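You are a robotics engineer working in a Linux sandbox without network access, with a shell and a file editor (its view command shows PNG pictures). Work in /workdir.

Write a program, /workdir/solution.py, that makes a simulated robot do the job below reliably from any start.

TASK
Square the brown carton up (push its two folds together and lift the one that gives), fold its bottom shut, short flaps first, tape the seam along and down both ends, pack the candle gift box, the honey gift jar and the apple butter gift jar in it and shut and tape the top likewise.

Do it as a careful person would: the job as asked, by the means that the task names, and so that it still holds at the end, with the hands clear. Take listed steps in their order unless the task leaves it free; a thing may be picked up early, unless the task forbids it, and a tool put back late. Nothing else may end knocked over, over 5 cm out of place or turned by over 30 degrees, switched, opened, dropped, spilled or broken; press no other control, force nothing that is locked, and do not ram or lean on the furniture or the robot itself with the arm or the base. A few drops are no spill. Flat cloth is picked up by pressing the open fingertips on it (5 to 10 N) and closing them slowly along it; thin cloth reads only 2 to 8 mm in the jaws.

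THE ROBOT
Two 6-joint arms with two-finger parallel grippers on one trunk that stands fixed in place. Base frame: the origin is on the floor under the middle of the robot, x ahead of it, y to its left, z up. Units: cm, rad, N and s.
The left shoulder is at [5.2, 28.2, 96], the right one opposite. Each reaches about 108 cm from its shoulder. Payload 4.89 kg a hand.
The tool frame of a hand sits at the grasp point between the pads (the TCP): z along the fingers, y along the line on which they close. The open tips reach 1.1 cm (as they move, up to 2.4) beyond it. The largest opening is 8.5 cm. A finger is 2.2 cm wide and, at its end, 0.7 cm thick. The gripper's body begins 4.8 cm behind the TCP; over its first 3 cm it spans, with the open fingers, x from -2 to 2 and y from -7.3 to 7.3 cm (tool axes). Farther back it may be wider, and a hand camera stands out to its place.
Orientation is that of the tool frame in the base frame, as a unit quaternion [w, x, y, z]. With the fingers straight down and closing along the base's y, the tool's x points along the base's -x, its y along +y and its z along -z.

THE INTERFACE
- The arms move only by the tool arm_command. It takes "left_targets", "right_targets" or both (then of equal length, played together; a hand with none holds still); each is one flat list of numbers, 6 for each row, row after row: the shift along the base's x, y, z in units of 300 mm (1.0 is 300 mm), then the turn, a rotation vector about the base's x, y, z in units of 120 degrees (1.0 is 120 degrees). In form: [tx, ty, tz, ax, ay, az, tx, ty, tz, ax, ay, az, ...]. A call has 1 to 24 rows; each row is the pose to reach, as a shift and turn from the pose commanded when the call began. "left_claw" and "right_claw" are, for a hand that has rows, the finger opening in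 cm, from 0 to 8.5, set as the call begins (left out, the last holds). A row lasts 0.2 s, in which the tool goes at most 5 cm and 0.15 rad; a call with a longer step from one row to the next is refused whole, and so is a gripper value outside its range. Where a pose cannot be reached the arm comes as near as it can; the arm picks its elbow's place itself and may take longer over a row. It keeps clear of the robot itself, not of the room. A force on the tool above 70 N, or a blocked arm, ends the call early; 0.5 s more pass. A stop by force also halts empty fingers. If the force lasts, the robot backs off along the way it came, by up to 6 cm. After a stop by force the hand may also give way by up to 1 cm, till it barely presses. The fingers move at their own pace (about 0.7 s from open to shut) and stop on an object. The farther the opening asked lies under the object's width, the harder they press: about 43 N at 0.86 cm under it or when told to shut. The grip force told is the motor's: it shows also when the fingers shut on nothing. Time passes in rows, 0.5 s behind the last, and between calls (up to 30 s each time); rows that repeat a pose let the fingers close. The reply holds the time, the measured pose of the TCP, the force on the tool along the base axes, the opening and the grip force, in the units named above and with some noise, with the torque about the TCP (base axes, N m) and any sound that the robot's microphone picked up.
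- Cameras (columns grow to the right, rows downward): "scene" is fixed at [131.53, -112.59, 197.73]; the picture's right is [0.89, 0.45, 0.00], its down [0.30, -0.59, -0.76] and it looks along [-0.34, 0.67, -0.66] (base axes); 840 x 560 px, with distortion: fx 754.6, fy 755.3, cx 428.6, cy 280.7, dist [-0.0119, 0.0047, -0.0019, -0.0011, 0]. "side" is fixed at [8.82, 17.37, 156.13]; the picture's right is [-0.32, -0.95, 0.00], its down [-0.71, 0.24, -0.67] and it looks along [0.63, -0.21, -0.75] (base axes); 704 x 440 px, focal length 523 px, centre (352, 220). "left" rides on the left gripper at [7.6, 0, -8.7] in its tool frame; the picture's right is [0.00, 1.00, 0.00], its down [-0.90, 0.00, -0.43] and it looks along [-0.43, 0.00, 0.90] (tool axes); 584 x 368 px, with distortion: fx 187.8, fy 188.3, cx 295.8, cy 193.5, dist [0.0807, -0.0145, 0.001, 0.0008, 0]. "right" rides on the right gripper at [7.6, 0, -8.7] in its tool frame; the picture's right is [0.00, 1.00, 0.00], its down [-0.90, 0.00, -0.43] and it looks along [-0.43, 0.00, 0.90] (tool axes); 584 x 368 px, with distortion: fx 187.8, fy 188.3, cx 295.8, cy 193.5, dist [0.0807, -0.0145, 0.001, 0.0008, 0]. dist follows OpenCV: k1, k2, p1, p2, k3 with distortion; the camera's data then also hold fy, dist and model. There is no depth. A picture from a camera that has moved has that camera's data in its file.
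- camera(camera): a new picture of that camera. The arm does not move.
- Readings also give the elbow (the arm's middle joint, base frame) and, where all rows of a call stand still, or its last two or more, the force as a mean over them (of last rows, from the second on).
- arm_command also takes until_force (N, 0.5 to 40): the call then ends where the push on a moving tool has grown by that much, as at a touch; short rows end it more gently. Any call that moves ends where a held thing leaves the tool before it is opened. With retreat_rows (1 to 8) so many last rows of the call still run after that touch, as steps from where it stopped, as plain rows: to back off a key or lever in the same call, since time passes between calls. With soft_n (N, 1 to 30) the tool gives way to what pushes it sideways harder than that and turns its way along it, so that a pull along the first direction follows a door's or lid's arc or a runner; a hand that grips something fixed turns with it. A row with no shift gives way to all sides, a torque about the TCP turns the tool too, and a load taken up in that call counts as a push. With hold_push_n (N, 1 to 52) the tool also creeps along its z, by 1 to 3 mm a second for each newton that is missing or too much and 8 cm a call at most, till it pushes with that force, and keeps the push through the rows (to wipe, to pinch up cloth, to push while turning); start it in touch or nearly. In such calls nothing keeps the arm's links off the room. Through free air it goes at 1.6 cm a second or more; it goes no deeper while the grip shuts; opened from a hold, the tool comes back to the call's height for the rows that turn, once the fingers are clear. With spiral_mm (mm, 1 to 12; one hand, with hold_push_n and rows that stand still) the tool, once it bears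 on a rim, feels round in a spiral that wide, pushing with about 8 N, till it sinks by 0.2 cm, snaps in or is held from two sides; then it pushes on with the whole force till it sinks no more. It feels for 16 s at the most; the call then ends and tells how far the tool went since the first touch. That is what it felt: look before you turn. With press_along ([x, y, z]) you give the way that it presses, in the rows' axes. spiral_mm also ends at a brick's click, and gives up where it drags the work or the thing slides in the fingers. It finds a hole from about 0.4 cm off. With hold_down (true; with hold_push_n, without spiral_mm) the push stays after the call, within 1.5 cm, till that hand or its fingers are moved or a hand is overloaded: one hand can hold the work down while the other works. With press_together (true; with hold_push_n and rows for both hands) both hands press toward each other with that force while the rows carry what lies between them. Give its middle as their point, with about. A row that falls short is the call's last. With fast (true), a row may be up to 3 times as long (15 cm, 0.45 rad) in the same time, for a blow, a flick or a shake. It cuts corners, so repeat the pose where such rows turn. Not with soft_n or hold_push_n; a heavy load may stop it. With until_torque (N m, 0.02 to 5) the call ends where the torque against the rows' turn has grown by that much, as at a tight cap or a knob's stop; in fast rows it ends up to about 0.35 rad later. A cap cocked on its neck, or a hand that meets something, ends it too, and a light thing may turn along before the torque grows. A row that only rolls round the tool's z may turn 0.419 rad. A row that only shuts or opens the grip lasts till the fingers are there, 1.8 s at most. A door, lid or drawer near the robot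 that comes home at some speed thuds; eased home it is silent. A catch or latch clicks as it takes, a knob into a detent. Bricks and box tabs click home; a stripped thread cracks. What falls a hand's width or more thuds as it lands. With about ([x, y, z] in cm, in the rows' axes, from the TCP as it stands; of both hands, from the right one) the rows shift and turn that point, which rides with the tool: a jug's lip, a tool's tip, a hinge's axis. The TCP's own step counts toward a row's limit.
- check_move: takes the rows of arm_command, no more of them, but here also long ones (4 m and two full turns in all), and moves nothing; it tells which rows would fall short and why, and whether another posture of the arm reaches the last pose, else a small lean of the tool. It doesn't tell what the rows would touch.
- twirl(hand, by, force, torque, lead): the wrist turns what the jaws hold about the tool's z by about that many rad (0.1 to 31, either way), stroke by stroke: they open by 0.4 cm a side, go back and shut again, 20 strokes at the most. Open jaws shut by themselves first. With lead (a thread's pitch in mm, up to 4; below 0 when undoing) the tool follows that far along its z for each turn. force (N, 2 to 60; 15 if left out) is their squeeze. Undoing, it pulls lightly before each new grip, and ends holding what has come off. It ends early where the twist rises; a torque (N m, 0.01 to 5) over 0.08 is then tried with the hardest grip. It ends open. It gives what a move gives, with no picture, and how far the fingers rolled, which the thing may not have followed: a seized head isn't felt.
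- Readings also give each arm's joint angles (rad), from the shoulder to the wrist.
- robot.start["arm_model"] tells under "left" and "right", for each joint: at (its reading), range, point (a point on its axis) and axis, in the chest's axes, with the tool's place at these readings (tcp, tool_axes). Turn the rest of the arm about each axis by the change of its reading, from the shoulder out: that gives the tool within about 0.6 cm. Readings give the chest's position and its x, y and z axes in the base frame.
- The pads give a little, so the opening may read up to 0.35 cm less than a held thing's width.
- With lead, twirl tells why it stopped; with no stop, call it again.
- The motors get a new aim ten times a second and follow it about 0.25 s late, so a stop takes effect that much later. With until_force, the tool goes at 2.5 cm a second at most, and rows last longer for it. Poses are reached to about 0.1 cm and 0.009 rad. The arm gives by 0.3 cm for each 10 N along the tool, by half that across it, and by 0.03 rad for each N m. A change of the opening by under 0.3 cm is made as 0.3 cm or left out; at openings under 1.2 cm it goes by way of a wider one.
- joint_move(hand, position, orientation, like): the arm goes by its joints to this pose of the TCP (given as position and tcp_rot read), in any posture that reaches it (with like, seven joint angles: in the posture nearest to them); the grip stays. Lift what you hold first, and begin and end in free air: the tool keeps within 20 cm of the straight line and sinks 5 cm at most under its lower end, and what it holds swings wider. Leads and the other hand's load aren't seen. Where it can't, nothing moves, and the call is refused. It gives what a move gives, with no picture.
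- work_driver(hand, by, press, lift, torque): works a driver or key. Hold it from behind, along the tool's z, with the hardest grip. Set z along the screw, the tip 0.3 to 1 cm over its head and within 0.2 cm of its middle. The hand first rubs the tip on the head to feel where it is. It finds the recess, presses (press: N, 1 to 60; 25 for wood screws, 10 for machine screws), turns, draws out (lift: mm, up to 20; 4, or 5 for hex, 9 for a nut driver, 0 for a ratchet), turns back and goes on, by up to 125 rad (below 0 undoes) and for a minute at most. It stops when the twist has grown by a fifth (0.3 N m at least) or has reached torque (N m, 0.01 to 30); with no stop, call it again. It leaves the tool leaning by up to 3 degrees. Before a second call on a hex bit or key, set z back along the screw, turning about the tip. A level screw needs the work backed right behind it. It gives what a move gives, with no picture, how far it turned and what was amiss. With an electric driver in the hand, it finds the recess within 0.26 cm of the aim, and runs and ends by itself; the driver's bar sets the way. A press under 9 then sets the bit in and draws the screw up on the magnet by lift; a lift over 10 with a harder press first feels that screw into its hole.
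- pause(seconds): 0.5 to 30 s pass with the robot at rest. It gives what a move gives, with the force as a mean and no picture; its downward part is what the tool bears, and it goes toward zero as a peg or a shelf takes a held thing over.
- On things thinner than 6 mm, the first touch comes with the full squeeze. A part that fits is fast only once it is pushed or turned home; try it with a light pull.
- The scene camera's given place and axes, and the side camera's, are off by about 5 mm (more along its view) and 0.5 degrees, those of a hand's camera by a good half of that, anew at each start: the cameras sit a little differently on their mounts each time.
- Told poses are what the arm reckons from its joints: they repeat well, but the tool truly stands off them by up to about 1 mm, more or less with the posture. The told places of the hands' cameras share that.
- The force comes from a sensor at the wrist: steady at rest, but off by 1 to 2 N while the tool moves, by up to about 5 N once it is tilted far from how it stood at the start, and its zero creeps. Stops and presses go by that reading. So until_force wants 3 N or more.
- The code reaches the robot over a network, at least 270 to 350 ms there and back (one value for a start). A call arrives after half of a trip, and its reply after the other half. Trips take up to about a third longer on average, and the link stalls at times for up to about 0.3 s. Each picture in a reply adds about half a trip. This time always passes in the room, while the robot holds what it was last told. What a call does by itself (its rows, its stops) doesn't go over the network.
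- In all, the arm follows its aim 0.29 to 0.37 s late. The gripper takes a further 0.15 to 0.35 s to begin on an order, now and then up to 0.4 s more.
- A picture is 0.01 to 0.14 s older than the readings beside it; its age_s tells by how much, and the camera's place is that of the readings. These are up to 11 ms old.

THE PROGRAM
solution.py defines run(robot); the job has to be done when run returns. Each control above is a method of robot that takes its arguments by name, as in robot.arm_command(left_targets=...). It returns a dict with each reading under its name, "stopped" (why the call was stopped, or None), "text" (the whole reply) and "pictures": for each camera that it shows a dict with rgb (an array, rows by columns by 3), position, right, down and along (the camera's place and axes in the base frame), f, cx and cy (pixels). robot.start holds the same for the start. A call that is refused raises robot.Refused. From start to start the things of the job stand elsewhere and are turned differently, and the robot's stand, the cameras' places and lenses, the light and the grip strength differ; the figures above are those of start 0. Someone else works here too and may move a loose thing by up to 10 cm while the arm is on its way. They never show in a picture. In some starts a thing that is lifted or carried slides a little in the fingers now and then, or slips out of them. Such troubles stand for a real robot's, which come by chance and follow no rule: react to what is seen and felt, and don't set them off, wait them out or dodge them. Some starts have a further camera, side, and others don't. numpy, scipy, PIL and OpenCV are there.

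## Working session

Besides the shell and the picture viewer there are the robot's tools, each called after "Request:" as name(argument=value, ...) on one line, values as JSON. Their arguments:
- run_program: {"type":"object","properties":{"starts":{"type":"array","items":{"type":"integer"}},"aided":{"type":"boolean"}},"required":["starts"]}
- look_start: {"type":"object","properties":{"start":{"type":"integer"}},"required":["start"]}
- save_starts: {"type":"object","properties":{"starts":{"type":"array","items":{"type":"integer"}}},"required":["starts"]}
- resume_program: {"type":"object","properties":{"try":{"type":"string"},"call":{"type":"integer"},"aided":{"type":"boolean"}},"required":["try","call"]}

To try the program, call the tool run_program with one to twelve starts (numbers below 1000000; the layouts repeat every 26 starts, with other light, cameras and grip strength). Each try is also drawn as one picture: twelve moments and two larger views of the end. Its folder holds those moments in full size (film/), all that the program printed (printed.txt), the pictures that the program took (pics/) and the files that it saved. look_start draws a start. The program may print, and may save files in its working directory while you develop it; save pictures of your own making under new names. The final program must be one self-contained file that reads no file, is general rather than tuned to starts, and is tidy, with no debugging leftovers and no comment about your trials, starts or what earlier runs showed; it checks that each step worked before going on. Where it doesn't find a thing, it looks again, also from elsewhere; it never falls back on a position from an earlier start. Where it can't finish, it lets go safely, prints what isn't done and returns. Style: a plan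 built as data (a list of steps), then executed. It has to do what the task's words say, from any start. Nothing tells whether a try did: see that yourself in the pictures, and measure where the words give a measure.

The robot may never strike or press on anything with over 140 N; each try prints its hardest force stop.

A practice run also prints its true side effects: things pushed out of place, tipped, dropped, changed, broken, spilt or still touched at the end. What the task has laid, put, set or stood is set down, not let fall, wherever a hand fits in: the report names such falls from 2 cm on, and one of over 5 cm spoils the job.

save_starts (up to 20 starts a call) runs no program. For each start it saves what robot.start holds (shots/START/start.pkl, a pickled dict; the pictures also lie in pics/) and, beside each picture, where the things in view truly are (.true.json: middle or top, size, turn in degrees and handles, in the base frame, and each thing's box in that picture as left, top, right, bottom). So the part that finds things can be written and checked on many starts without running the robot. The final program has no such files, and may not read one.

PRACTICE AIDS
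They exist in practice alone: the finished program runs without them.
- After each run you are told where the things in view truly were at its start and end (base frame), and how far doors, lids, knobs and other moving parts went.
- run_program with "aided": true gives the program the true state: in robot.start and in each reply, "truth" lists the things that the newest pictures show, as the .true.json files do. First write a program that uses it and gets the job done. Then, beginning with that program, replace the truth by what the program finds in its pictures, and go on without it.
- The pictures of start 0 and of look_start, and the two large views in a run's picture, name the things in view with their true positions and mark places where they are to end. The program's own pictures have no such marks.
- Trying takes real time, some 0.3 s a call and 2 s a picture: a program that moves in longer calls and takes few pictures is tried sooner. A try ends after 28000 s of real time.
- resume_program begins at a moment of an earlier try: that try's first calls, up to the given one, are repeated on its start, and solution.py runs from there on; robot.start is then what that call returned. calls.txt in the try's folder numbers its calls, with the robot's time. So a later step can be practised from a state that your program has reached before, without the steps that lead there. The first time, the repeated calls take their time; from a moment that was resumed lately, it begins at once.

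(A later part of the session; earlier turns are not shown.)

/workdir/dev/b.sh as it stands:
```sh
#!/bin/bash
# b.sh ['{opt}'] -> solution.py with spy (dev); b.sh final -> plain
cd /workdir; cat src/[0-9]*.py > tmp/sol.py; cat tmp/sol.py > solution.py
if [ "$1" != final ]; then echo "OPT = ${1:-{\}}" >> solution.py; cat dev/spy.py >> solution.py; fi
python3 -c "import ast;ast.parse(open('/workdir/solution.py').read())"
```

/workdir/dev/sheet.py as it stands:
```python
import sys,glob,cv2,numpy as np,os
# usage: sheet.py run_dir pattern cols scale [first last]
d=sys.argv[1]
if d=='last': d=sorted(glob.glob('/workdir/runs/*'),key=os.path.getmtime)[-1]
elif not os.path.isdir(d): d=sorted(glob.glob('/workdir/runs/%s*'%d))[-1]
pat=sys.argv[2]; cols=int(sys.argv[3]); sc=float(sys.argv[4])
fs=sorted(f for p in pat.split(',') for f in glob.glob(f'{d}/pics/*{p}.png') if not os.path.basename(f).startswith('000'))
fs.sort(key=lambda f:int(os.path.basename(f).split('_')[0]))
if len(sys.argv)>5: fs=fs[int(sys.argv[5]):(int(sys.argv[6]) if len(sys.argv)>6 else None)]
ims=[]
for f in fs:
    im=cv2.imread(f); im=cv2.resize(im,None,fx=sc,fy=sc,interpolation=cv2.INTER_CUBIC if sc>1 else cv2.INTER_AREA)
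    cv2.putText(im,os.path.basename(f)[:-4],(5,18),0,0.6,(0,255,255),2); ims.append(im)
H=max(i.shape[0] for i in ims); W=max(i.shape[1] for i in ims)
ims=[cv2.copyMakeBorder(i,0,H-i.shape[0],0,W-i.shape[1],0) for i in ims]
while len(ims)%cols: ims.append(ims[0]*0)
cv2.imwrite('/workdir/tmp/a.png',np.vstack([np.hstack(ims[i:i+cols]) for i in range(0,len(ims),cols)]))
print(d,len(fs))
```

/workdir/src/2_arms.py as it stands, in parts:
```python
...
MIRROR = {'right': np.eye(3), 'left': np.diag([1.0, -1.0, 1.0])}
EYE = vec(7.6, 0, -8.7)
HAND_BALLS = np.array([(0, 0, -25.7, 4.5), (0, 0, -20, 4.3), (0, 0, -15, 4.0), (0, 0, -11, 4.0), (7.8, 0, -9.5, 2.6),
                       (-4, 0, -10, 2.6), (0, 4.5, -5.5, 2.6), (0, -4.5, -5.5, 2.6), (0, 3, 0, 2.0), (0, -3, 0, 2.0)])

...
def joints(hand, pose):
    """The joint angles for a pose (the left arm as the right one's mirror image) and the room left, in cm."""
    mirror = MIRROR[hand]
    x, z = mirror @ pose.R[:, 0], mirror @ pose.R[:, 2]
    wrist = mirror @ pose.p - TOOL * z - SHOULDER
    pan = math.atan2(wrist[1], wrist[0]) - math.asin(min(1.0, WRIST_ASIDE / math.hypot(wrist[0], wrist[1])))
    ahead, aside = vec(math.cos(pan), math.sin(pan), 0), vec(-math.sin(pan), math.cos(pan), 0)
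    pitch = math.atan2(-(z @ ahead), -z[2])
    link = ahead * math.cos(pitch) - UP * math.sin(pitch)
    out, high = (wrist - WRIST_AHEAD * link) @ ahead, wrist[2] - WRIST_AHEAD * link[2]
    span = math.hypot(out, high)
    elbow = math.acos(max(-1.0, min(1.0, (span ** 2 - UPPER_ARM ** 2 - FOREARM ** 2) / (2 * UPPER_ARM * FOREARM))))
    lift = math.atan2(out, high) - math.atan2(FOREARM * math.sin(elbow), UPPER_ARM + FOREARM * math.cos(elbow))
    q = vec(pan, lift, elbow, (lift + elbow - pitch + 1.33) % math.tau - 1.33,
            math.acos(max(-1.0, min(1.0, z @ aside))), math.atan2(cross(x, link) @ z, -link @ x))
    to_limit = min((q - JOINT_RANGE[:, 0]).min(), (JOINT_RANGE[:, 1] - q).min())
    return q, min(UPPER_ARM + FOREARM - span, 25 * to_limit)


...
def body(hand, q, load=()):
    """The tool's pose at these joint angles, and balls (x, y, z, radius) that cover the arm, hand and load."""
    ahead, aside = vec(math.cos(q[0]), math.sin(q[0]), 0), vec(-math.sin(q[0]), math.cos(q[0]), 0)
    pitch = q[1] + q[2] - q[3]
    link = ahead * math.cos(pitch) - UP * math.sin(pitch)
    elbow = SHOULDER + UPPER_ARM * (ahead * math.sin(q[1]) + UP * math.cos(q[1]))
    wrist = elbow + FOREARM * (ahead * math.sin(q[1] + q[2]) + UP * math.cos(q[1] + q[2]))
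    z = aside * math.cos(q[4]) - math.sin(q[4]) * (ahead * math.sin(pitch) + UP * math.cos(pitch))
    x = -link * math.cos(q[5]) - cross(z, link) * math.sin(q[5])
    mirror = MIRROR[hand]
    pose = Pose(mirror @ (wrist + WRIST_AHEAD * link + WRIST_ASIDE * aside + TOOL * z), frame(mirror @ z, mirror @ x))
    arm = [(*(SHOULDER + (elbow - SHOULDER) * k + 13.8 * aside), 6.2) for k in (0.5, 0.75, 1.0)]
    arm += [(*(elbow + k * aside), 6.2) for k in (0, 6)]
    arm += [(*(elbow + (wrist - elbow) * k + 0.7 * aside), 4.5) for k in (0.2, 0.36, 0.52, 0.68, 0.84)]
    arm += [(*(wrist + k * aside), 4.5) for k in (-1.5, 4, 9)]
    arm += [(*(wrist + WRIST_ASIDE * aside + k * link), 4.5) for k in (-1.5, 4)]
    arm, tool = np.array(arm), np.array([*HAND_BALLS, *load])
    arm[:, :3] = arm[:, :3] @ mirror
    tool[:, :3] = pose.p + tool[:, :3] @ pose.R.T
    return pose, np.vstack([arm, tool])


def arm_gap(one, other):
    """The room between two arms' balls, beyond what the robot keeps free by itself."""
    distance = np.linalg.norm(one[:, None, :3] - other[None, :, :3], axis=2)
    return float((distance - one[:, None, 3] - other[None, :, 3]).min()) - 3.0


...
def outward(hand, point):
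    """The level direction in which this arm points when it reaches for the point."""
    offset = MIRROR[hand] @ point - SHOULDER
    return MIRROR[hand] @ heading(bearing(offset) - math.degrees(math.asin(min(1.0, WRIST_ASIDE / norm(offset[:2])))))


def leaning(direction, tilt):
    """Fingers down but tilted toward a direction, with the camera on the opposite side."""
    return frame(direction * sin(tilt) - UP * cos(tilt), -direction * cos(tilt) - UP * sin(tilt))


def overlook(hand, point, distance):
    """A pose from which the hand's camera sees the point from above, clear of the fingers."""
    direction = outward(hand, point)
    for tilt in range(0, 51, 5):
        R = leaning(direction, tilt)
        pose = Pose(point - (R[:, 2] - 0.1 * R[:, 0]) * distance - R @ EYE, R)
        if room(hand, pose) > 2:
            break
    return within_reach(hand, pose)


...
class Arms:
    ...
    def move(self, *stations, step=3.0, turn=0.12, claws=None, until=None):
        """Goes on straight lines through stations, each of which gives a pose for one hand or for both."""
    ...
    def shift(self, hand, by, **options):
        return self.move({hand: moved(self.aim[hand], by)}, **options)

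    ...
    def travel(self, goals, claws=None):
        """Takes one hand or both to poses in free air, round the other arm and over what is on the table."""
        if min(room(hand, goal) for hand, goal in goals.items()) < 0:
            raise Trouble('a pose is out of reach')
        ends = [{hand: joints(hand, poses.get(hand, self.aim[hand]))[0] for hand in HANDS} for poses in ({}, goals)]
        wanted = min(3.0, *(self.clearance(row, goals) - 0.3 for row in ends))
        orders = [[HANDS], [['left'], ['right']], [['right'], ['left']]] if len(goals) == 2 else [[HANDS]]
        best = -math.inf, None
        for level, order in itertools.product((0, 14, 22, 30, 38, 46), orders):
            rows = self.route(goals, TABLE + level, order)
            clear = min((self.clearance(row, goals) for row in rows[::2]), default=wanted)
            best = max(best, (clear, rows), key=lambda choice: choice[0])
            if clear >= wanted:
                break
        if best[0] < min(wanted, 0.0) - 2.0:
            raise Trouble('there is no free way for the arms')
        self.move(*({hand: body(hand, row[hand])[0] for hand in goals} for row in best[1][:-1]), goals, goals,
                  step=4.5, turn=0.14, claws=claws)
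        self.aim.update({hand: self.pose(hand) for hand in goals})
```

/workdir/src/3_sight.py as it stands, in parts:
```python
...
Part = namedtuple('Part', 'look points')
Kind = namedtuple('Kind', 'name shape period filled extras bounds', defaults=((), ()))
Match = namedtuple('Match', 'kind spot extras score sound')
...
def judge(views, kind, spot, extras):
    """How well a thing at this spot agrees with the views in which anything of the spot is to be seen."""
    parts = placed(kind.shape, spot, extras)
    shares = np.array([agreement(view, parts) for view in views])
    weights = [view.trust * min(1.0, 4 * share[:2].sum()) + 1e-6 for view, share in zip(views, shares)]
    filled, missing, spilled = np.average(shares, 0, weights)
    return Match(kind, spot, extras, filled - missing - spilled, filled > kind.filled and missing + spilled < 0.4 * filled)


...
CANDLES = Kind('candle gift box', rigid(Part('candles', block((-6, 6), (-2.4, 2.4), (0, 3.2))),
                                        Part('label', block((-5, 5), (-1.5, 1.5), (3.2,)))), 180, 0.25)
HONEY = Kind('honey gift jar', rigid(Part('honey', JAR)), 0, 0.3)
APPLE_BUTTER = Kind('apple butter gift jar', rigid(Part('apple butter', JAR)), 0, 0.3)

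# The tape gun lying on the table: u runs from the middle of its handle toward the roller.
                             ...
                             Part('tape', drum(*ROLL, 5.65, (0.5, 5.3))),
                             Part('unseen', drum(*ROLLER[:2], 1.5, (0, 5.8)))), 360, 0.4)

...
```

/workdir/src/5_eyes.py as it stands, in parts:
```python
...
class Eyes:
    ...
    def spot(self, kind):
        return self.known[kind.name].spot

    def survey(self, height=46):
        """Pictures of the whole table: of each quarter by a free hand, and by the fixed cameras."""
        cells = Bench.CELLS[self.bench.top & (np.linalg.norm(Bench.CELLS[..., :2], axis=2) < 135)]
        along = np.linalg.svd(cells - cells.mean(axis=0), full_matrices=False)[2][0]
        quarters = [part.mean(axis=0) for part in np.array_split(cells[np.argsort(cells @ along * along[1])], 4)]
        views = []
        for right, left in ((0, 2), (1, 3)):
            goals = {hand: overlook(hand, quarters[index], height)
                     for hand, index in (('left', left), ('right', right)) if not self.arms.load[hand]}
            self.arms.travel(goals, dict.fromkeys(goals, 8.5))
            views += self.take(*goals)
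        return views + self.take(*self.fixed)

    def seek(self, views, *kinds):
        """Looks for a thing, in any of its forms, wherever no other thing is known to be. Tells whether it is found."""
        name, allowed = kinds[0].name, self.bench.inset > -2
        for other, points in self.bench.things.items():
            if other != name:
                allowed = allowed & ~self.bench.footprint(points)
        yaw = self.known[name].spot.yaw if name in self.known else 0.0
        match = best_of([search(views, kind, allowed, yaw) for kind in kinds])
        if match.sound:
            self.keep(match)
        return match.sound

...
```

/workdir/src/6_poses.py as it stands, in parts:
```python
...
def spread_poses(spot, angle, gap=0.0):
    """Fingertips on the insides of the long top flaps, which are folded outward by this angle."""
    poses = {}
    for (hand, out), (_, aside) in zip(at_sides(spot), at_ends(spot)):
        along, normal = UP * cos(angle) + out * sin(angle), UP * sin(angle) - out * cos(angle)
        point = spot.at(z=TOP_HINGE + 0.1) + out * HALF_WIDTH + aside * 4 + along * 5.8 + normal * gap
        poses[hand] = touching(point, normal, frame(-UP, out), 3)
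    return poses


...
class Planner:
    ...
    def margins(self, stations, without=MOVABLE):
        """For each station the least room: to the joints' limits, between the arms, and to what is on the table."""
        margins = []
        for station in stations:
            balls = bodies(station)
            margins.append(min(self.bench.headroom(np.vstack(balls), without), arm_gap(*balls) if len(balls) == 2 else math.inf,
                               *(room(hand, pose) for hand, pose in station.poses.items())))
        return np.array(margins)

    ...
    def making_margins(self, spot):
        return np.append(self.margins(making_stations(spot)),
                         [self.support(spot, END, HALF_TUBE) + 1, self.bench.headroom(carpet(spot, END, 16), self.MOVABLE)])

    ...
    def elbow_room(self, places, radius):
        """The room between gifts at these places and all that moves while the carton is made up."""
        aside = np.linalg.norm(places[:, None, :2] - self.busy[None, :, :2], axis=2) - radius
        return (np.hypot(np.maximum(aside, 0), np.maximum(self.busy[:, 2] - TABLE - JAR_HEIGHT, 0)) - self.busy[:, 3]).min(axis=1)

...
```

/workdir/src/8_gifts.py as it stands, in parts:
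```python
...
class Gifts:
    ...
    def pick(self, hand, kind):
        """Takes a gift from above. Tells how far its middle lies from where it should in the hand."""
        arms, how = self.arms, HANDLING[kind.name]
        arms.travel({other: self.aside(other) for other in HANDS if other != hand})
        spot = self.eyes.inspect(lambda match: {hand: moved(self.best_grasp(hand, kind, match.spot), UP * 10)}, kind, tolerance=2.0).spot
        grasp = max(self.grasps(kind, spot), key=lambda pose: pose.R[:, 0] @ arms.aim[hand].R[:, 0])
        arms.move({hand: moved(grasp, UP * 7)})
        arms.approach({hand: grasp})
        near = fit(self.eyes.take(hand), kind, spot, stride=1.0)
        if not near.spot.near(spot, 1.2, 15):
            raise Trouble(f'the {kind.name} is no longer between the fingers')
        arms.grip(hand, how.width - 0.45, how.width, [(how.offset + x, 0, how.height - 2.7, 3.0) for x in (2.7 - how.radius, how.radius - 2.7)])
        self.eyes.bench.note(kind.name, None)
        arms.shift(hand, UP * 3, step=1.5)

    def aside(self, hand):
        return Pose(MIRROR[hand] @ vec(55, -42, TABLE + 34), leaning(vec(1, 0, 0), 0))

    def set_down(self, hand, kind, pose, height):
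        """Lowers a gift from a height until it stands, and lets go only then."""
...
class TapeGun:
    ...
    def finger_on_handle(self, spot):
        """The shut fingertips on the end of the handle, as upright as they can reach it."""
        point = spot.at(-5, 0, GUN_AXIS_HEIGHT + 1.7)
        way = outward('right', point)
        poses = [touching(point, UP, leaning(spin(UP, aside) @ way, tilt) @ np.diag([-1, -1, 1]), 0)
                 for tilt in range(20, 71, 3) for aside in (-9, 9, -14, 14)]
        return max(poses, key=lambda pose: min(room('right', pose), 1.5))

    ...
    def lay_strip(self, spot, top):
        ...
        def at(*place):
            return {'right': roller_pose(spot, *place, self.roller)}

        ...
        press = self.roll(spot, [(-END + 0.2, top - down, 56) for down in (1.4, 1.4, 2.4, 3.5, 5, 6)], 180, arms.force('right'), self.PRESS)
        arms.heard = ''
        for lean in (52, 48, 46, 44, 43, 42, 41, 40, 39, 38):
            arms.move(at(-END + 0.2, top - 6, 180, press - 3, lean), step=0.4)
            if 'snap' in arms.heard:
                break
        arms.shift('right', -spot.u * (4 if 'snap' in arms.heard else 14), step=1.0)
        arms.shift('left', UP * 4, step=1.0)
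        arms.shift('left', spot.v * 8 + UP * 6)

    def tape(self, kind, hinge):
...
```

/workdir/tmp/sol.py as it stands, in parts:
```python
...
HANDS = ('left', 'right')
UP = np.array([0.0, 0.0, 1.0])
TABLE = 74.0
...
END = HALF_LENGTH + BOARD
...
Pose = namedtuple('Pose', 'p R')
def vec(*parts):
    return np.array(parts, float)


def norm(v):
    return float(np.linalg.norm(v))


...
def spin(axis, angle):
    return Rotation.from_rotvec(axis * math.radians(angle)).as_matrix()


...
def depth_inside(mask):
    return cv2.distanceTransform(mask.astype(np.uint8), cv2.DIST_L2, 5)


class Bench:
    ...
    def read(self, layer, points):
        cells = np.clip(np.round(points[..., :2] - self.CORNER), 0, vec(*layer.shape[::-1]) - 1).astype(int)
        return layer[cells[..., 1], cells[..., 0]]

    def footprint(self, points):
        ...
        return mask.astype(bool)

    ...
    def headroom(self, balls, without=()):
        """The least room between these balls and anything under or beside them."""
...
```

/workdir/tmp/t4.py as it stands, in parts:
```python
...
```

```bash
cd /workdir/src; python3 - <<'E'
s=open('6_poses.py').read()
s=s.replace('''            margins.append(min(self.bench.headroom(np.vstack(balls), without), arm_gap(*balls) if len(balls) == 2 else math.inf,
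''','''            gaps = [arm_gap(one[:ARM_BALLS], other) for one, other in itertools.permutations(balls, 2)]
            margins.append(min(self.bench.headroom(np.vstack(balls), without), *gaps,
''')
open('6_poses.py','w').write(s)
s=open('2_arms.py').read()
s=s.replace("EYE = vec(7.6, 0, -8.7)\n","EYE = vec(7.6, 0, -8.7)\nARM_BALLS = 15\n")
open('2_arms.py','w').write(s)
E
cd ..; dev/b.sh; cd tmp; python3 t4.py | grep -v np.True; cat > ../dev/lg.sh <<'E'
#!/bin/bash
# lg.sh [n] [grep pattern]: logs of the newest n runs
for d in $(ls -d /workdir/runs/*/ | tail -${1:-1}); do echo "## $(basename $d)"; grep -E "${2:-.}" $d/log.txt | cut -c1-200; done
E
```

```text
0 flat 83 -10 -45 sq 78 -12 -45 m3.9@0 work 67 -3 -42 m2.0@27 [1, 1, 1] 1s
1 flat 88 -23 -54 sq 83 -22 -57 m3.9@0 work 67 -7 -45 m3.8@27 [1, 1, 1] 1s
2 flat 86 -18 -34 sq 86 -18 -65 m3.9@0 work 67 -7 -45 m4.2@6 [1, 1, 1] 1s
4 flat 39 -59 -88 sq 58 -18 -48 m3.0@5 work 54 -18 -57 m3.8@15 [1, 1, 1] 1s
there is no place on the table where the arms can work on the carton
6 flat 83 -0 62 sq 77 -5 -45 m4.2@0 work 70 -2 -42 m-1.2@27  1s
there is no place on the table where the arms can work on the carton
7 flat 88 -24 -38 sq 78 -11 -45 m3.6@5 work 70 -4 -45 m-1.8@27  1s
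8 flat 82 -17 -45 sq 82 -17 -65 m4.6@0 work 64 -6 -45 m3.2@27 [1, 1, 1] 1s
9 flat 78 -12 -28 sq 78 -12 -42 m3.8@0 work 69 -5 -45 m2.0@27 [1, 1, 1] 1s
10 flat 82 -19 -72 sq 82 -19 -72 m2.2@5 work 67 -9 -45 m3.2@27 [1, 1, 1] 1s
11 flat 83 -17 -37 sq 67 -5 -36 m3.9@0 work 62 0 -36 m3.8@27 [1, 0, 1] 1s
13 flat 36 -62 -89 sq 39 -58 -89 m3.9@0 work 49 -32 -45 m3.8@21 [1, 1, 1] 2s
14 flat 82 -11 32 sq 75 -9 -45 m3.9@0 work 67 -7 -45 m3.8@27 [1, 0, 1] 1s
16 flat 81 -9 16 sq 72 -2 -45 m3.9@0 work 66 -6 -45 m3.8@27 [1, 1, 1] 1s
19 flat 81 -12 -8 sq 81 -12 -56 m4.4@0 work 68 -6 -45 m2.0@27 [1, 1, 1] 1s
20 flat 82 -24 -45 sq 73 -16 -45 m5.1@0 work 66 -10 -42 m4.0@0 [1, 1, 1] 1s
21 flat 82 -12 -32 sq 82 -12 -56 m4.2@0 work 68 -8 -42 m3.8@27 [1, 1, 1] 2s
22 flat 85 -20 -50 sq 80 -15 -51 m3.9@0 work 67 -6 -39 m4.1@4 [1, 1, 1] 1s
23 flat 78 -12 -48 sq 74 -10 -51 m3.9@0 work 67 -7 -42 m4.2@15 [1, 1, 0] 1s
25 flat 87 -21 -56 sq 79 -17 -45 m4.0@5 work 69 -6 -45 m2.4@27 [1, 1, 1] 1s
[ 8.6  8.6  5.4  6.7  4.  10.8  2.7  7.1 21.6 11.5  8.6  3.3  3.9  6.4
 12.6  4.   9.  21.6 11.5  8.6  3.9  4.1  5.1 12.9 14.  13.7 14.6  2.4
 40.5]
```

```bash
cd /workdir/src; sed -i 's/self.support(spot, END, HALF_TUBE) + 1, /self.support(spot, END, SIDE), /' 6_poses.py; cd ..; dev/b.sh
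```

```text
(no output)
```

Request:
run_program(starts=[0], aided=true)

```text
start 0: the program ran to its end; ended at 502 s after 214 calls; force stops 0; side effects: gift gun is still touched; picture: runs/049_start0/film.png
truly, at the start (base frame, cm): brown carton middle [76.7, -4.6, 74.2], turned -45.0 degrees; candle gift box middle [64.0, 22.7, 75.6], turned 66.0 degrees; brown carton inside top [73.2, -8.1, 81.8], turned -45.0 degrees; honey gift jar middle [59.3, -0.3, 77.0], turned 151.0 degrees; apple butter gift jar middle [46.3, 17.0, 77.0], turned 174.0 degrees; brown carton back bottom flap middle [80.7, -21.8, 75.1], turned to 0.0 degrees (shut 90.0, open 0.0); brown carton right bottom flap middle [83.4, -24.0, 74.4], turned to -0.0 degrees (shut 90.0, open 0.0); brown carton front bottom flap middle [70.1, -11.2, 74.2], turned to 0.0 degrees (shut 90.0, open 0.0); brown carton back wall middle [87.3, -15.2, 75.1], turned to 178.0 degrees (shut 90.0, open 0.0); brown carton left bottom flap middle [67.9, -8.5, 74.8], turned to 0.0 degrees (shut 90.0, open 0.0); brown carton right wall middle [89.8, -17.7, 74.4], turned to 2.0 degrees (shut 90.0, open 0.0); brown carton left top flap middle [80.6, 4.2, 74.8], turned to 0.0 degrees (shut 90.0, open 0.0); brown carton left wall middle [74.2, -2.1, 74.8], turned to 2.0 degrees (shut 90.0, open 0.0); brown carton front top flap middle [83.4, 2.0, 74.2], turned to 0.0 degrees (shut 90.0, open 0.0); brown carton back top flap middle [94.0, -8.6, 75.1], turned to 0.0 degrees (shut 90.0, open 0.0); brown carton right top flap middle [96.2, -11.3, 74.4], turned to -0.0 degrees (shut 90.0, open 0.0)
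truly, at the end (base frame, cm): brown carton middle [61.0, -11.9, 87.1], turned -46.0 degrees; candle gift box middle [61.7, 26.0, 75.6], turned 0.0 degrees; brown carton inside top [66.5, -6.6, 92.1], turned -46.0 degrees; honey gift jar middle [77.3, 24.0, 77.0], turned -169.0 degrees; apple butter gift jar middle [42.0, 20.0, 77.0], turned 174.0 degrees; red tape gun middle [51.4, 9.1, 110.6], turned -47.0 degrees; brown carton back bottom flap middle [69.4, -3.9, 92.7], turned to 90.3 degrees (shut 90.0, open 0.0); brown carton left bottom flap middle [61.5, -1.3, 92.3], turned to 90.0 degrees (shut 90.0, open 0.0); brown carton back wall middle [72.1, -1.3, 87.1], turned to 90.1 degrees (shut 90.0, open 0.0); brown carton front bottom flap middle [63.8, -9.2, 92.7], turned to 90.2 degrees (shut 90.0, open 0.0); brown carton right bottom flap middle [71.7, -11.9, 92.3], turned to 90.0 degrees (shut 90.0, open 0.0); brown carton left wall middle [58.8, 1.5, 87.1], turned to 89.9 degrees (shut 90.0, open 0.0); brown carton right wall middle [74.3, -14.6, 87.1], turned to 89.9 degrees (shut 90.0, open 0.0); brown carton back top flap middle [72.1, -1.3, 77.8], turned to 0.9 degrees (shut 90.0, open 0.0); brown carton left top flap middle [58.8, 1.5, 78.2], turned to 0.4 degrees (shut 90.0, open 0.0); brown carton right top flap middle [74.3, -14.7, 78.2], turned to -0.0 degrees (shut 90.0, open 0.0)
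truly, parts that move: brown carton back bottom flap turns from 90 (shut) to 0 (open) degrees: 0 at the start, 0 to 90.3 on the way, 90.3 at the end; brown carton right bottom flap turns from 90 (shut) to 0 (open) degrees: -0 at the start, -0.1 to 139.6 on the way, 90 at the end; brown carton front bottom flap turns from 90 (shut) to 0 (open) degrees: 0 at the start, 0 to 90.3 on the way, 90.2 at the end; brown carton back wall turns from 90 (shut) to 0 (open) degrees: 178 at the start, 46 to 178 on the way, 90.1 at the end; brown carton left bottom flap turns from 90 (shut) to 0 (open) degrees: 0 at the start, 0 to 135.8 on the way, 90 at the end; brown carton right wall turns from 90 (shut) to 0 (open) degrees: 2 at the start, 2 to 134 on the way, 89.9 at the end; brown carton left top flap turns from 90 (shut) to 0 (open) degrees: 0 at the start, 0 to 0.4 on the way, 0.4 at the end; brown carton left wall turns from 90 (shut) to 0 (open) degrees: 2 at the start, 2 to 134 on the way, 89.9 at the end
```

```bash
cd /workdir; dev/lg.sh
```

```text
## 049_start0
== find the things call 0 t 0
   see 10 flat 82.6 -9.5 -45  s0.82 err -0.1 -0.7 0
   see 10 tape g 102.7 -41.6 54  s0.47 
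   see 10 candle 64.2 22.9 67  s0.37 err -0.2 0.1 -1
   see 10 honey  59.6 0.1 0  s0.37 err -0.3 -0.4 0
   seek 10 apple butter gift jar False
   see 17 flat 82.8 -9.6 -45  s0.79 err -0.4 -0.8 0
   see 17 tape g 102.7 -41.6 54  s0.47 
   see 17 candle 64.2 22.9 66  s0.34 err -0.3 0.1 -0
   see 17 honey  59.6 0.1 0  s0.33 err -0.3 -0.4 0
   seek 17 apple butter gift jar False
   see 24 flat 82.7 -9.6 -46  s0.79 err -0.3 -0.7 1
   see 24 tape g 102.7 -41.6 54  s0.47 
   see 24 candle 64.2 22.9 67  s0.34 err -0.3 0.1 -1
   see 24 honey  59.7 0.1 0  s0.32 err -0.4 -0.4 0
   seek 24 apple butter gift jar False
find the things: not found: apple butter gift jar
   see 35 flat 82.5 -9.4 -45  s0.81 err -0.0 -0.7 0
   see 35 tape g 102.7 -41.4 55  s0.45 
   see 35 candle 64.2 22.9 68  s0.36 err -0.3 0.1 -2
   see 35 honey  59.7 0.1 0  s0.23 err -0.4 -0.4 0
   see 35 apple  46.2 16.5 0  s0.42 err 0.1 0.5 0
   seek 35 apple butter gift jar True
== choose where to work call 35 t 53
   square 78 -12 -45 m3.9 work 67 -7 -45 m4.2
== clear the way call 35 t 53
   see 38 apple  46.4 17.2 0  s0.77 err -0.1 -0.2 0
   see 49 apple  42.1 20.2 0  s0.77 err -0.1 -0.2 0
   see 52 candle 63.9 23.0 67  s0.51 err -0.3 -0.2 -1
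   see 63 candle 61.9 26.2 0  s0.50 err -0.2 -0.2 -0
   see 66 honey  59.9 -0.6 0  s0.71 err -0.6 0.3 0
   see 77 honey  77.3 24.2 0  s0.68 err -0.0 -0.2 0
== square the carton call 77 t 140
   see 80 flat 82.5 -9.7 -45  s0.90 err -0.2 -0.4 -0
   see 83 flat 82.5 -9.7 -45  s0.89 err -0.2 -0.4 -0
   see 91 flat 77.9 -11.8 -46  s0.85 err -0.3 -0.5 -0
   see 111 tube 70.2 -5.3 -42 [93] s0.67 err 0.1 0.3 -4 wall 91.0
== turn it bottom up call 111 t 239
   see 114 tube 70.1 -5.3 -43 [92] s0.68 err 0.1 0.4 -2 wall 91.0
   see 124 botup 66.3 -7.0 -48 [0, 37, 0, -2] s0.69 err 0.2 0.4 1 [0, 0, 0, 0]
== fold the short bottom flaps call 124 t 268
   see 127 botup 66.4 -7.1 -48 [0, 38, 0, -2] s0.67 err 0.0 0.4 2 [0, 0, 0, 0]
   see 136 botup 66.4 -7.0 -47 [82, 82, 0, -2] s0.67 err -0.1 0.2 1 [82, 85, 0, 0]
== fold the long bottom flaps call 136 t 312
   see 139 botup 66.4 -7.0 -46 [82, 82, 0, -2] s0.68 err -0.1 0.2 0 [82, 85, 0, 0]
   see 149 botup 66.4 -6.8 -48 [75, 63, 63, 50] s0.71 err -0.0 0.1 1 [87, 87, 53, 53]
== tape the bottom call 149 t 366
   see 152 botup 66.4 -6.8 -48 [75, 63, 61, 50] s0.71 err 0.0 0.1 1 [87, 87, 53, 53]
   see 154 tape g 102.8 -41.6 54  s0.67 err -0.7 -0.1 1
   see 156 tape g 102.4 -42.1 54  s0.66 err -0.1 -0.1 1
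   see 163 botup 66.9 -7.0 -46 [79, 53, 61, 50] s0.72 err -0.5 -0.2 -1 [87, 87, 53, 53]
   !! 210 tape.lay_strip ['heard: snap']
tape the bottom: there is no free way for the arms
Traceback (most recent call last):
  File "solution.py", line 1516, in attempt
    step.do()
    ~~~~~~~^^
  File "solution.py", line 1470, in tape
    self.put_back()
    ~~~~~~~~~~~~~^^
  File "solution.py", line 1399, in put_back
    arms.travel({'right': moved(grip, UP * 5)})
    ~~~~~~~~~~~^^^^^^^^^^^^^^^^^^^^^^^^^^^^^^^^
  File "solution.py", line 409, in travel
    raise Trouble('there is no free way for the arms')
<run_path>.Trouble: there is no free way for the arms
During handling of the above exception, another exception occurred:
Traceback (most recent call last):
  File "solution.py", line 1623, in run
    try: _run(Spy(robot))
         ~~~~^^^^^^^^^^^^
  File "solution.py", line 1528, in run
    if not job.attempt(step):
           ~~~~~~~~~~~^^^^^^
  File "solution.py", line 1614, in attempt
    return _attempt(s, step)
  File "solution.py", line 1520, in attempt
    self.let_go()
    ~~~~~~~~~~~^^
  File "solution.py", line 1511, in let_go
    self.gun.put_back()
    ~~~~~~~~~~~~~~~~~^^
  File "solution.py", line 1399, in put_back
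    arms.travel({'right': moved(grip, UP * 5)})
    ~~~~~~~~~~~^^^^^^^^^^^^^^^^^^^^^^^^^^^^^^^^
  File "solution.py", line 409, in travel
    raise Trouble('there is no free way for the arms')
<run_path>.Trouble: there is no free way for the arms
```

```bash
cd /workdir/runs/049_start0; awk '$1>=157' forces.txt | sed -e 's/  */ /g' -e 's/\[ /[/g' -e 's/lay_strip/ls/' -e 's/tape\.//' -e 's/row.*changed/STOP/'| cut -c1-150; cd /workdir; python3 dev/sheet.py last left,right,scene 3 0.6 0 9
```

```text
157 382 take l [-19.2 0.4 30.3] F[0 1 0] w8.5 g0 r [50. 1.6 9.4] F[2 1 0] w6.0 g0 
158 386 take.approach l [-19.2 0.4 30.3] F[0 1 0] w8.5 g0 r [49.7 3.6 3.3] F[3 1 0] w6.0 g0 
159 388 take.grip l [-19.2 0.5 30.3] F[0 1 0] w8.5 g0 r [49.7 3.6 3.3] F[4 2 0] w2.2 g43 
161 390 take l [-19.2 0.5 30.3] F[0 1 0] w8.5 g0 r [49.7 3.7 7.2] F[3 1 -5] w2.2 g43 
162 391 inspect.travel l [-19.1 0.5 30.3] F[0 1 0] w8.5 g0 r [49.7 3.6 7.2] F[3 1 -4] w2.2 g43 
164 397 gauge.travel l [-19.2 0.4 30.3] F[0 1 0] w8.5 g0 r [22.1 -0.8 24. ] F[3 0 -5] w2.2 g43 
165 401 gauge.feel l [-19.2 0.5 30.3] F[0 0 0] w8.5 g0 r [22.1 -0.8 21.1] F[2 0 -3] w2.2 g43 stopped in row 12 (right hand): the force on the tool cha
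166 402 gauge l [-19.2 0.5 30.3] F[0 0 0] w8.5 g0 r [22.1 -0.8 24.2] F[2 0 -6] w2.2 g43 
168 406 shut_flaps.travel l [-3.2 -0. 29.9] F[0 0 1] w8.5 g0 r [22.1 -0.8 24.1] F[2 1 -5] w2.2 g43 
169 409 shut_flaps l [-3.1 -0. 25. ] F[1 0 0] w8.5 g0 r [22.1 -0.8 24.1] F[2 1 -5] w2.2 g43 
170 410 shut_flaps l [-3.1 0. 24.6] F[0 0 0] w8.5 g0 r [22.1 -0.8 24.1] F[2 0 -5] w2.2 g43 
171 412 shut_flaps l [-3.3 -0. 24.4] F[0 1 0] w7.3 g0 r [22.1 -0.8 24.1] F[2 0 -5] w2.2 g43 
172 414 shut_flaps l [-3.4 -0. 24.1] F[0 0 0] w6.2 g1 r [22.1 -0.8 24.1] F[2 1 -6] w2.2 g43 
173 416 shut_flaps l [-3.5 0. 23.6] F[0 0 3] w5.0 g0 r [22.1 -0.8 24.1] F[2 1 -5] w2.2 g43 
174 418 shut_flaps l [-3.5 0. 22.5] F[0 0 7] w4.0 g0 r [22.1 -0.8 24.1] F[3 0 -5] w2.2 g44 
175 420 shut_flaps l [-3.5 -0. 21.7] F[0 0 8] w3.8 g0 r [22.1 -0.8 24.1] F[2 1 -6] w2.2 g43 
176 422 ls l [-3.5 -0. 21.6] F[1 0 8] w3.8 g0 r [18.8 -0.9 32.8] F[3 1 -5] w2.2 g43 
177 425 ls.feel l [-3.6 0. 21.9] F[0 0 5] w3.8 g0 r [15.5 -0.8 32.8] F[3 0 -5] w2.2 g43 stopped in row 14 (right hand): the force on the tool change
178 427 ls l [-3.5 0. 21.5] F[0 1 8] w3.8 g0 r [15.5 -0.8 32.8] F[4 0 -5] w2.2 g43 
179 428 ls.roll l [-3.7 0.1 21.4] F[-3 1 8] w3.8 g0 r [14.9 -0.7 32.8] F[10 0 -4] w2.2 g43 
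180 429 ls.roll l [-3.7 0.1 21.4] F[-4 1 8] w3.8 g1 r [14.9 -0.7 32.8] F[10 0 -4] w2.2 g43 
181 431 ls.roll l [-3.7 0.1 21.4] F[-4 1 8] w3.8 g0 r [14.9 -0.7 34.2] F[10 0 -6] w2.2 g42 heard: rip
182 433 ls.roll l [-3.7 0.1 21.4] F[-3 1 7] w3.8 g1 r [15. -0.7 36.2] F[9 0 -6] w2.2 g43 heard: rip
183 434 ls.roll l [-3.7 0.1 21.4] F[-4 1 8] w3.8 g0 r [15. -0.7 37.7] F[9 0 -6] w2.2 g43 heard: rip
184 438 ls l [-3.6 0. 21.3] F[-3 0 7] w3.8 g1 r [13.6 -0.7 40. ] F[3 0 2] w2.2 g43 heard: rip
185 439 ls.roll l [-3.6 0. 21.3] F[-2 1 6] w3.8 g0 r [13.7 -0.8 39.9] F[4 0 4] w2.2 g42 
186 440 ls.roll l [-3.6 0. 21.3] F[-2 0 6] w3.8 g0 r [12.2 -0.7 39.9] F[4 0 2] w2.2 g43 heard: rip
187 442 ls.roll l [-3.6 0. 21.3] F[-2 1 6] w3.8 g0 r [9.7 -0.6 39.9] F[4 0 2] w2.2 g43 heard: rip
188 444 ls.roll l [-3.6 0. 21.3] F[-2 1 6] w3.8 g0 r [6.8 -0.6 39.9] F[4 0 3] w2.2 g43 heard: rip
189 446 ls l [-3.5 -0. 24. ] F[0 0 0] w3.8 g0 r [6.8 -0.6 39.9] F[3 0 3] w2.2 g42 
190 448 ls l [-11.4 10.2 27.1] F[0 0 0] w3.8 g0 r [6.8 -0.6 39.9] F[4 0 4] w2.2 g42 
191 454 ls.swing l [-9.8 13.5 24.8] F[3 -1 0] w0.0 g35 r [6.8 -0.6 39.9] F[3 0 4] w2.2 g42 
192 455 ls l [-4.8 7.4 22.3] F[2 0 0] w0.0 g35 r [6.8 -0.6 39.9] F[3 1 3] w2.2 g43 
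193 458 ls l [-4.9 7.5 20.8] F[0 -1 22] w0.0 g35 r [6.7 -0.6 39.9] F[3 1 2] w2.2 g43 
194 461 ls.roll l [-4.9 7.5 20.8] F[1 0 21] w0.0 g34 r [0.8 -0.5 40.2] F[3 0 2] w2.2 g42 heard: rip
195 464 ls.roll l [-4.9 7.5 20.8] F[1 0 21] w0.0 g35 r [-5.4 -0.4 40.1] F[4 0 3] w2.2 g43 heard: rip, rip
196 467 ls.roll l [-4.9 7.5 20.8] F[1 0 21] w0.0 g34 r [-11.2 -0.3 39.5] F[4 0 3] w2.2 g42 heard: rip, rip
197 470 ls.roll l [-4.9 7.5 20.8] F[1 0 21] w0.0 g35 r [-15.7 -0.2 38.8] F[4 0 1] w2.2 g42 heard: rip
198 472 ls.roll l [-4.9 7.5 20.8] F[0 1 21] w0.0 g34 r [-19.1 -0.2 38.2] F[3 0 2] w2.2 g43 heard: rip
199 477 ls l [-4.9 7.5 20.8] F[1 0 22] w0.0 g35 r [-26.4 -0. 33.8] F[1 0 -4] w2.2 g43 
200 480 ls l [-4.9 7.5 20.8] F[1 0 22] w0.0 g34 r [-27.1 -0. 31.4] F[2 1 -6] w2.2 g43 heard: rip
201 481 ls.roll l [-4.8 7.5 20.8] F[3 0 21] w0.0 g34 r [-26.5 -0. 31.6] F[-5 1 -6] w2.2 g43 heard: rip
202 482 ls.roll l [-4.8 7.5 20.8] F[3 0 21] w0.0 g34 r [-26.5 -0. 31.6] F[-5 1 -6] w2.2 g42 
203 484 ls.roll l [-4.8 7.5 20.8] F[3 0 21] w0.0 g34 r [-26.5 -0.1 30.7] F[-5 1 -5] w2.2 g43 
204 485 ls.roll l [-4.8 7.5 20.8] F[3 0 21] w0.0 g34 r [-26.5 -0.1 29.5] F[-4 1 -5] w2.2 g42 heard: rip
205 486 ls.roll l [-4.8 7.5 20.8] F[4 0 21] w0.0 g34 r [-26.5 -0.1 28. ] F[-5 0 -4] w2.2 g42 
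206 488 ls.roll l [-4.8 7.5 20.8] F[4 0 21] w0.0 g35 r [-26.5 -0. 27.1] F[-4 0 -5] w2.2 g43 
207 490 ls l [-4.8 7.5 20.8] F[3 0 21] w0.0 g35 r [-25.6 -0. 27.8] F[-3 0 -5] w2.2 g43 
208 491 ls l [-4.8 7.5 20.8] F[3 0 21] w0.0 g35 r [-24.5 -0. 28.9] F[-2 0 -6] w2.2 g43 
209 493 ls l [-4.8 7.5 20.8] F[3 0 21] w0.0 g34 r [-23.9 -0.1 29.2] F[-2 0 -7] w2.2 g43 
210 494 ls l [-4.8 7.5 20.8] F[3 0 21] w0.0 g35 r [-23.3 -0. 29.6] F[-3 0 -6] w2.2 g42 heard: snap
211 496 ls l [-4.8 7.5 20.8] F[3 0 21] w0.0 g35 r [-27.2 0. 29.7] F[4 0 -6] w2.2 g42 
212 497 ls l [-4.8 7.5 23.9] F[3 0 -1] w0.0 g35 r [-27.1 0.1 29.7] F[4 0 -6] w2.2 g42 
213 499 ls l [-4.7 15.5 29.8] F[3 0 0] w0.0 g35 r [-27.1 0.1 29.7] F[4 0 -6] w2.2 g43 
214 502 _run_code.let_go l [-4.7 15.5 39.9] F[3 0 -1] w0.0 g36 r [-27.2 0.1 39.7] F[3 0 -6] w2.2 g42 
/workdir/runs/049_start0 9
```

View /workdir/tmp/a.png

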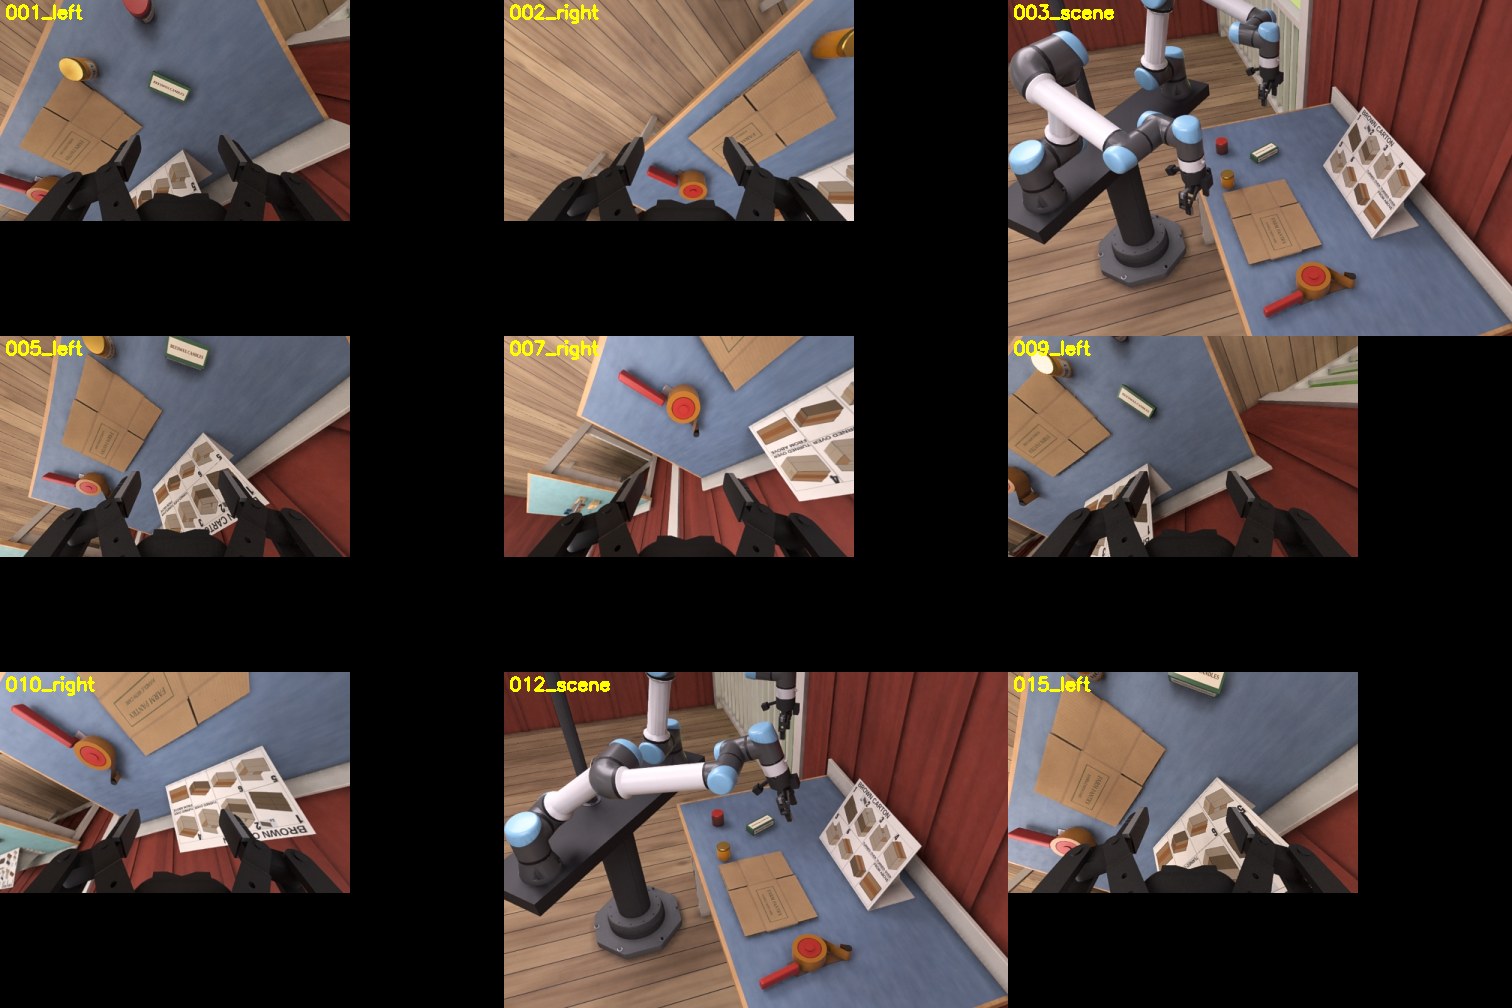

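```bash
cd /workdir/src; python3 - <<'E'
def sub(f,*pairs):
    s=open(f).read()
    for a,b in zip(pairs[::2],pairs[1::2]):
        assert s.count(a)==1,(f,a,s.count(a))
        s=s.replace(a,b)
    open(f,'w').write(s)
open('../dev/ed.py','w').write('''def sub(f,*pairs):
    f='/workdir/src/'+f if not f.startswith('/') else f
    s=open(f).read()
    for a,b in zip(pairs[::2],pairs[1::2]):
        assert s.count(a)==1,(f,a,s.count(a))
        s=s.replace(a,b)
    open(f,'w').write(s)
def cut(f,a,b,new):
    f='/workdir/src/'+f
    s=open(f).read(); assert s.count(a)==1,(f,a,s.count(a))
    i=s.index(a); j=s.index(b,i+1) if b else len(s)
    open(f,'w').write(s[:i]+new+s[j:])
''')
sub('5_eyes.py',"overlook(hand, quarters[index], height)","overlook(hand, quarters[index] - 15 * outward(hand, quarters[index]), height)",
 "allowed = allowed & ~self.bench.footprint(points)","allowed = allowed & (depth_inside(~self.bench.footprint(points)) > 1.5)")
sub('3_sight.py',"return Match(kind, spot, extras, filled - missing - spilled, filled > kind.filled and missing + spilled < 0.4 * filled)",
 "score = filled - missing - spilled\n    return Match(kind, spot, extras, score, score > max(kind.least, 0.45 * filled))",
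 "'name shape period filled extras bounds'","'name shape period least extras bounds'",
 "(3.2,)))), 180, 0.25)","(3.2,)))), 180, 0.18)","JAR)), 0, 0.3)\nAPPLE","JAR)), 0, 0.18)\nAPPLE","JAR)), 0, 0.3)\n\n","JAR)), 0, 0.18)\n\n","360, 0.4)","360, 0.33)")
sub('2_arms.py','''        if best[0] < min(wanted, 0.0) - 2.0:
            raise Trouble''','''        if best[0] < min(wanted, 0.0) - 1.0:
            if len(goals) == 1:
                return self.travel({hand: goals.get(hand, aside(hand)) for hand in HANDS}, claws)
            raise Trouble''',
'''def overlook(''','''def aside(hand):
    """Where a hand waits that has nothing to do."""
    return Pose(MIRROR[hand] @ vec(55, -42, TABLE + 34), leaning(vec(1, 0, 0), 0))


def overlook(''')
s=open('2_arms.py').read().replace("ahead, aside = ","ahead, beside = ").replace("z @ aside","z @ beside").replace("* aside","* beside").replace("z = aside *","z = beside *"); open('2_arms.py','w').write(s)
sub('8_gifts.py','''    def aside(self, hand):
        return Pose(MIRROR[hand] @ vec(55, -42, TABLE + 34), leaning(vec(1, 0, 0), 0))

''','',"self.aside(other)","aside(other)","spin(UP, aside) @ way","spin(UP, turn) @ way","for aside in (-9","for turn in (-9",
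"        arms.shift('left', spot.v * 8 + UP * 6)\n","""        arms.shift('left', spot.v * 12 + UP * 6)
        arms.move(at(-END - 4, top + 5, 180, 0, 42), at(END + 5, top + 5, 90, 0, 0))
""")
sub('6_poses.py',"(_, aside) in zip","(_, end) in zip","+ aside * 4","+ end * 4","aside = np.linalg.norm(places","beside = np.linalg.norm(places","np.maximum(aside, 0)","np.maximum(beside, 0)")
E
grep -n "aside" *.py | cut -c1-140; cd ..; sed -i "s/if not job.attempt/if not job.attempt/" src/9_plan.py; dev/b.sh
```

```text
2_arms.py:96:def aside(hand):
2_arms.py:267:                return self.travel({hand: goals.get(hand, aside(hand)) for hand in HANDS}, claws)
8_gifts.py:26:        arms.travel({other: aside(other) for other in HANDS if other != hand})
8_gifts.py:54:        """Sets aside the gifts that stand where the carton and the hands will be."""
```

Request:
run_program(starts=[0], aided=true)

```text
start 0: the program ran to its end; ended at 855 s after 329 calls; force stops 3, the hardest at 82 N; side effects: none; picture: runs/050_start0/film.png
truly, at the start (base frame, cm): brown carton middle [76.7, -4.6, 74.2], turned -45.0 degrees; candle gift box middle [64.0, 22.7, 75.6], turned 66.0 degrees; brown carton inside top [73.2, -8.1, 81.8], turned -45.0 degrees; honey gift jar middle [59.3, -0.3, 77.0], turned 151.0 degrees; apple butter gift jar middle [46.3, 17.0, 77.0], turned 174.0 degrees; brown carton back bottom flap middle [80.7, -21.8, 75.1], turned to 0.0 degrees (shut 90.0, open 0.0); brown carton right bottom flap middle [83.4, -24.0, 74.4], turned to -0.0 degrees (shut 90.0, open 0.0); brown carton front bottom flap middle [70.1, -11.2, 74.2], turned to 0.0 degrees (shut 90.0, open 0.0); brown carton back wall middle [87.3, -15.2, 75.1],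 turned to 178.0 degrees (shut 90.0, open 0.0); brown carton left bottom flap middle [67.9, -8.5, 74.8], turned to 0.0 degrees (shut 90.0, open 0.0); brown carton right wall middle [89.8, -17.7, 74.4], turned to 2.0 degrees (shut 90.0, open 0.0); brown carton left top flap middle [80.6, 4.2, 74.8], turned to 0.0 degrees (shut 90.0, open 0.0); brown carton left wall middle [74.2, -2.1, 74.8], turned to 2.0 degrees (shut 90.0, open 0.0); brown carton front top flap middle [83.4, 2.0, 74.2], turned to 0.0 degrees (shut 90.0, open 0.0); brown carton back top flap middle [94.0, -8.6, 75.1], turned to 0.0 degrees (shut 90.0, open 0.0); brown carton right top flap middle [96.2, -11.3, 74.4], turned to -0.0 degrees (shut 90.0, open 0.0)
truly, at the end (base frame, cm): brown carton middle [72.2, -1.4, 79.7], turned -45.0 degrees; candle gift box middle [70.8, -11.1, 76.3], turned 46.0 degrees; brown carton inside top [66.8, -6.8, 74.8], turned -45.0 degrees; honey gift jar middle [68.5, -4.0, 77.4], turned -143.0 degrees; apple butter gift jar middle [63.9, -8.5, 77.4], turned 60.0 degrees; brown carton back top flap middle [61.6, -12.1, 89.1], turned to 4.8 degrees (shut 90.0, open 0.0); brown carton front top flap middle [72.0, -1.6, 89.1], turned to 4.9 degrees (shut 90.0, open 0.0); brown carton left top flap middle [61.5, -1.7, 85.4], turned to 83.3 degrees (shut 90.0, open 0.0); brown carton right top flap middle [72.1, -12.0, 85.5], turned to 81.2 degrees (shut 90.0, open 0.0); brown carton back wall middle [61.4, -12.3, 79.7], turned to 89.8 degrees (shut 90.0, open 0.0); brown carton left wall middle [58.8, 1.0, 79.7], turned to 90.2 degrees (shut 90.0, open 0.0); brown carton right wall middle [74.7, -14.7, 79.7], turned to 90.2 degrees (shut 90.0, open 0.0); brown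 carton back bottom flap middle [64.0, -9.6, 74.2], turned to 90.0 degrees (shut 90.0, open 0.0); brown carton front bottom flap middle [69.5, -4.1, 74.2], turned to 90.0 degrees (shut 90.0, open 0.0); brown carton left bottom flap middle [61.5, -1.7, 74.5], turned to 89.7 degrees (shut 90.0, open 0.0)
truly, parts that move: brown carton back bottom flap turns from 90 (shut) to 0 (open) degrees: 0 at the start, 0 to 90.3 on the way, 90 at the end; brown carton right bottom flap turns from 90 (shut) to 0 (open) degrees: -0 at the start, -0.1 to 140.2 on the way, 89.7 at the end; brown carton front bottom flap turns from 90 (shut) to 0 (open) degrees: 0 at the start, 0 to 90.3 on the way, 90 at the end; brown carton back wall turns from 90 (shut) to 0 (open) degrees: 178 at the start, 46.5 to 178 on the way, 89.8 at the end; brown carton left bottom flap turns from 90 (shut) to 0 (open) degrees: 0 at the start, 0 to 135.4 on the way, 89.7 at the end; brown carton right wall turns from 90 (shut) to 0 (open) degrees: 2 at the start, 2 to 133.5 on the way, 90.2 at the end; brown carton left top flap turns from 90 (shut) to 0 (open) degrees: 0 at the start, 0 to 137.7 on the way, 83.3 at the end; brown carton left wall turns from 90 (shut) to 0 (open) degrees: 2 at the start, 2 to 133.5 on the way, 90.2 at the end
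```

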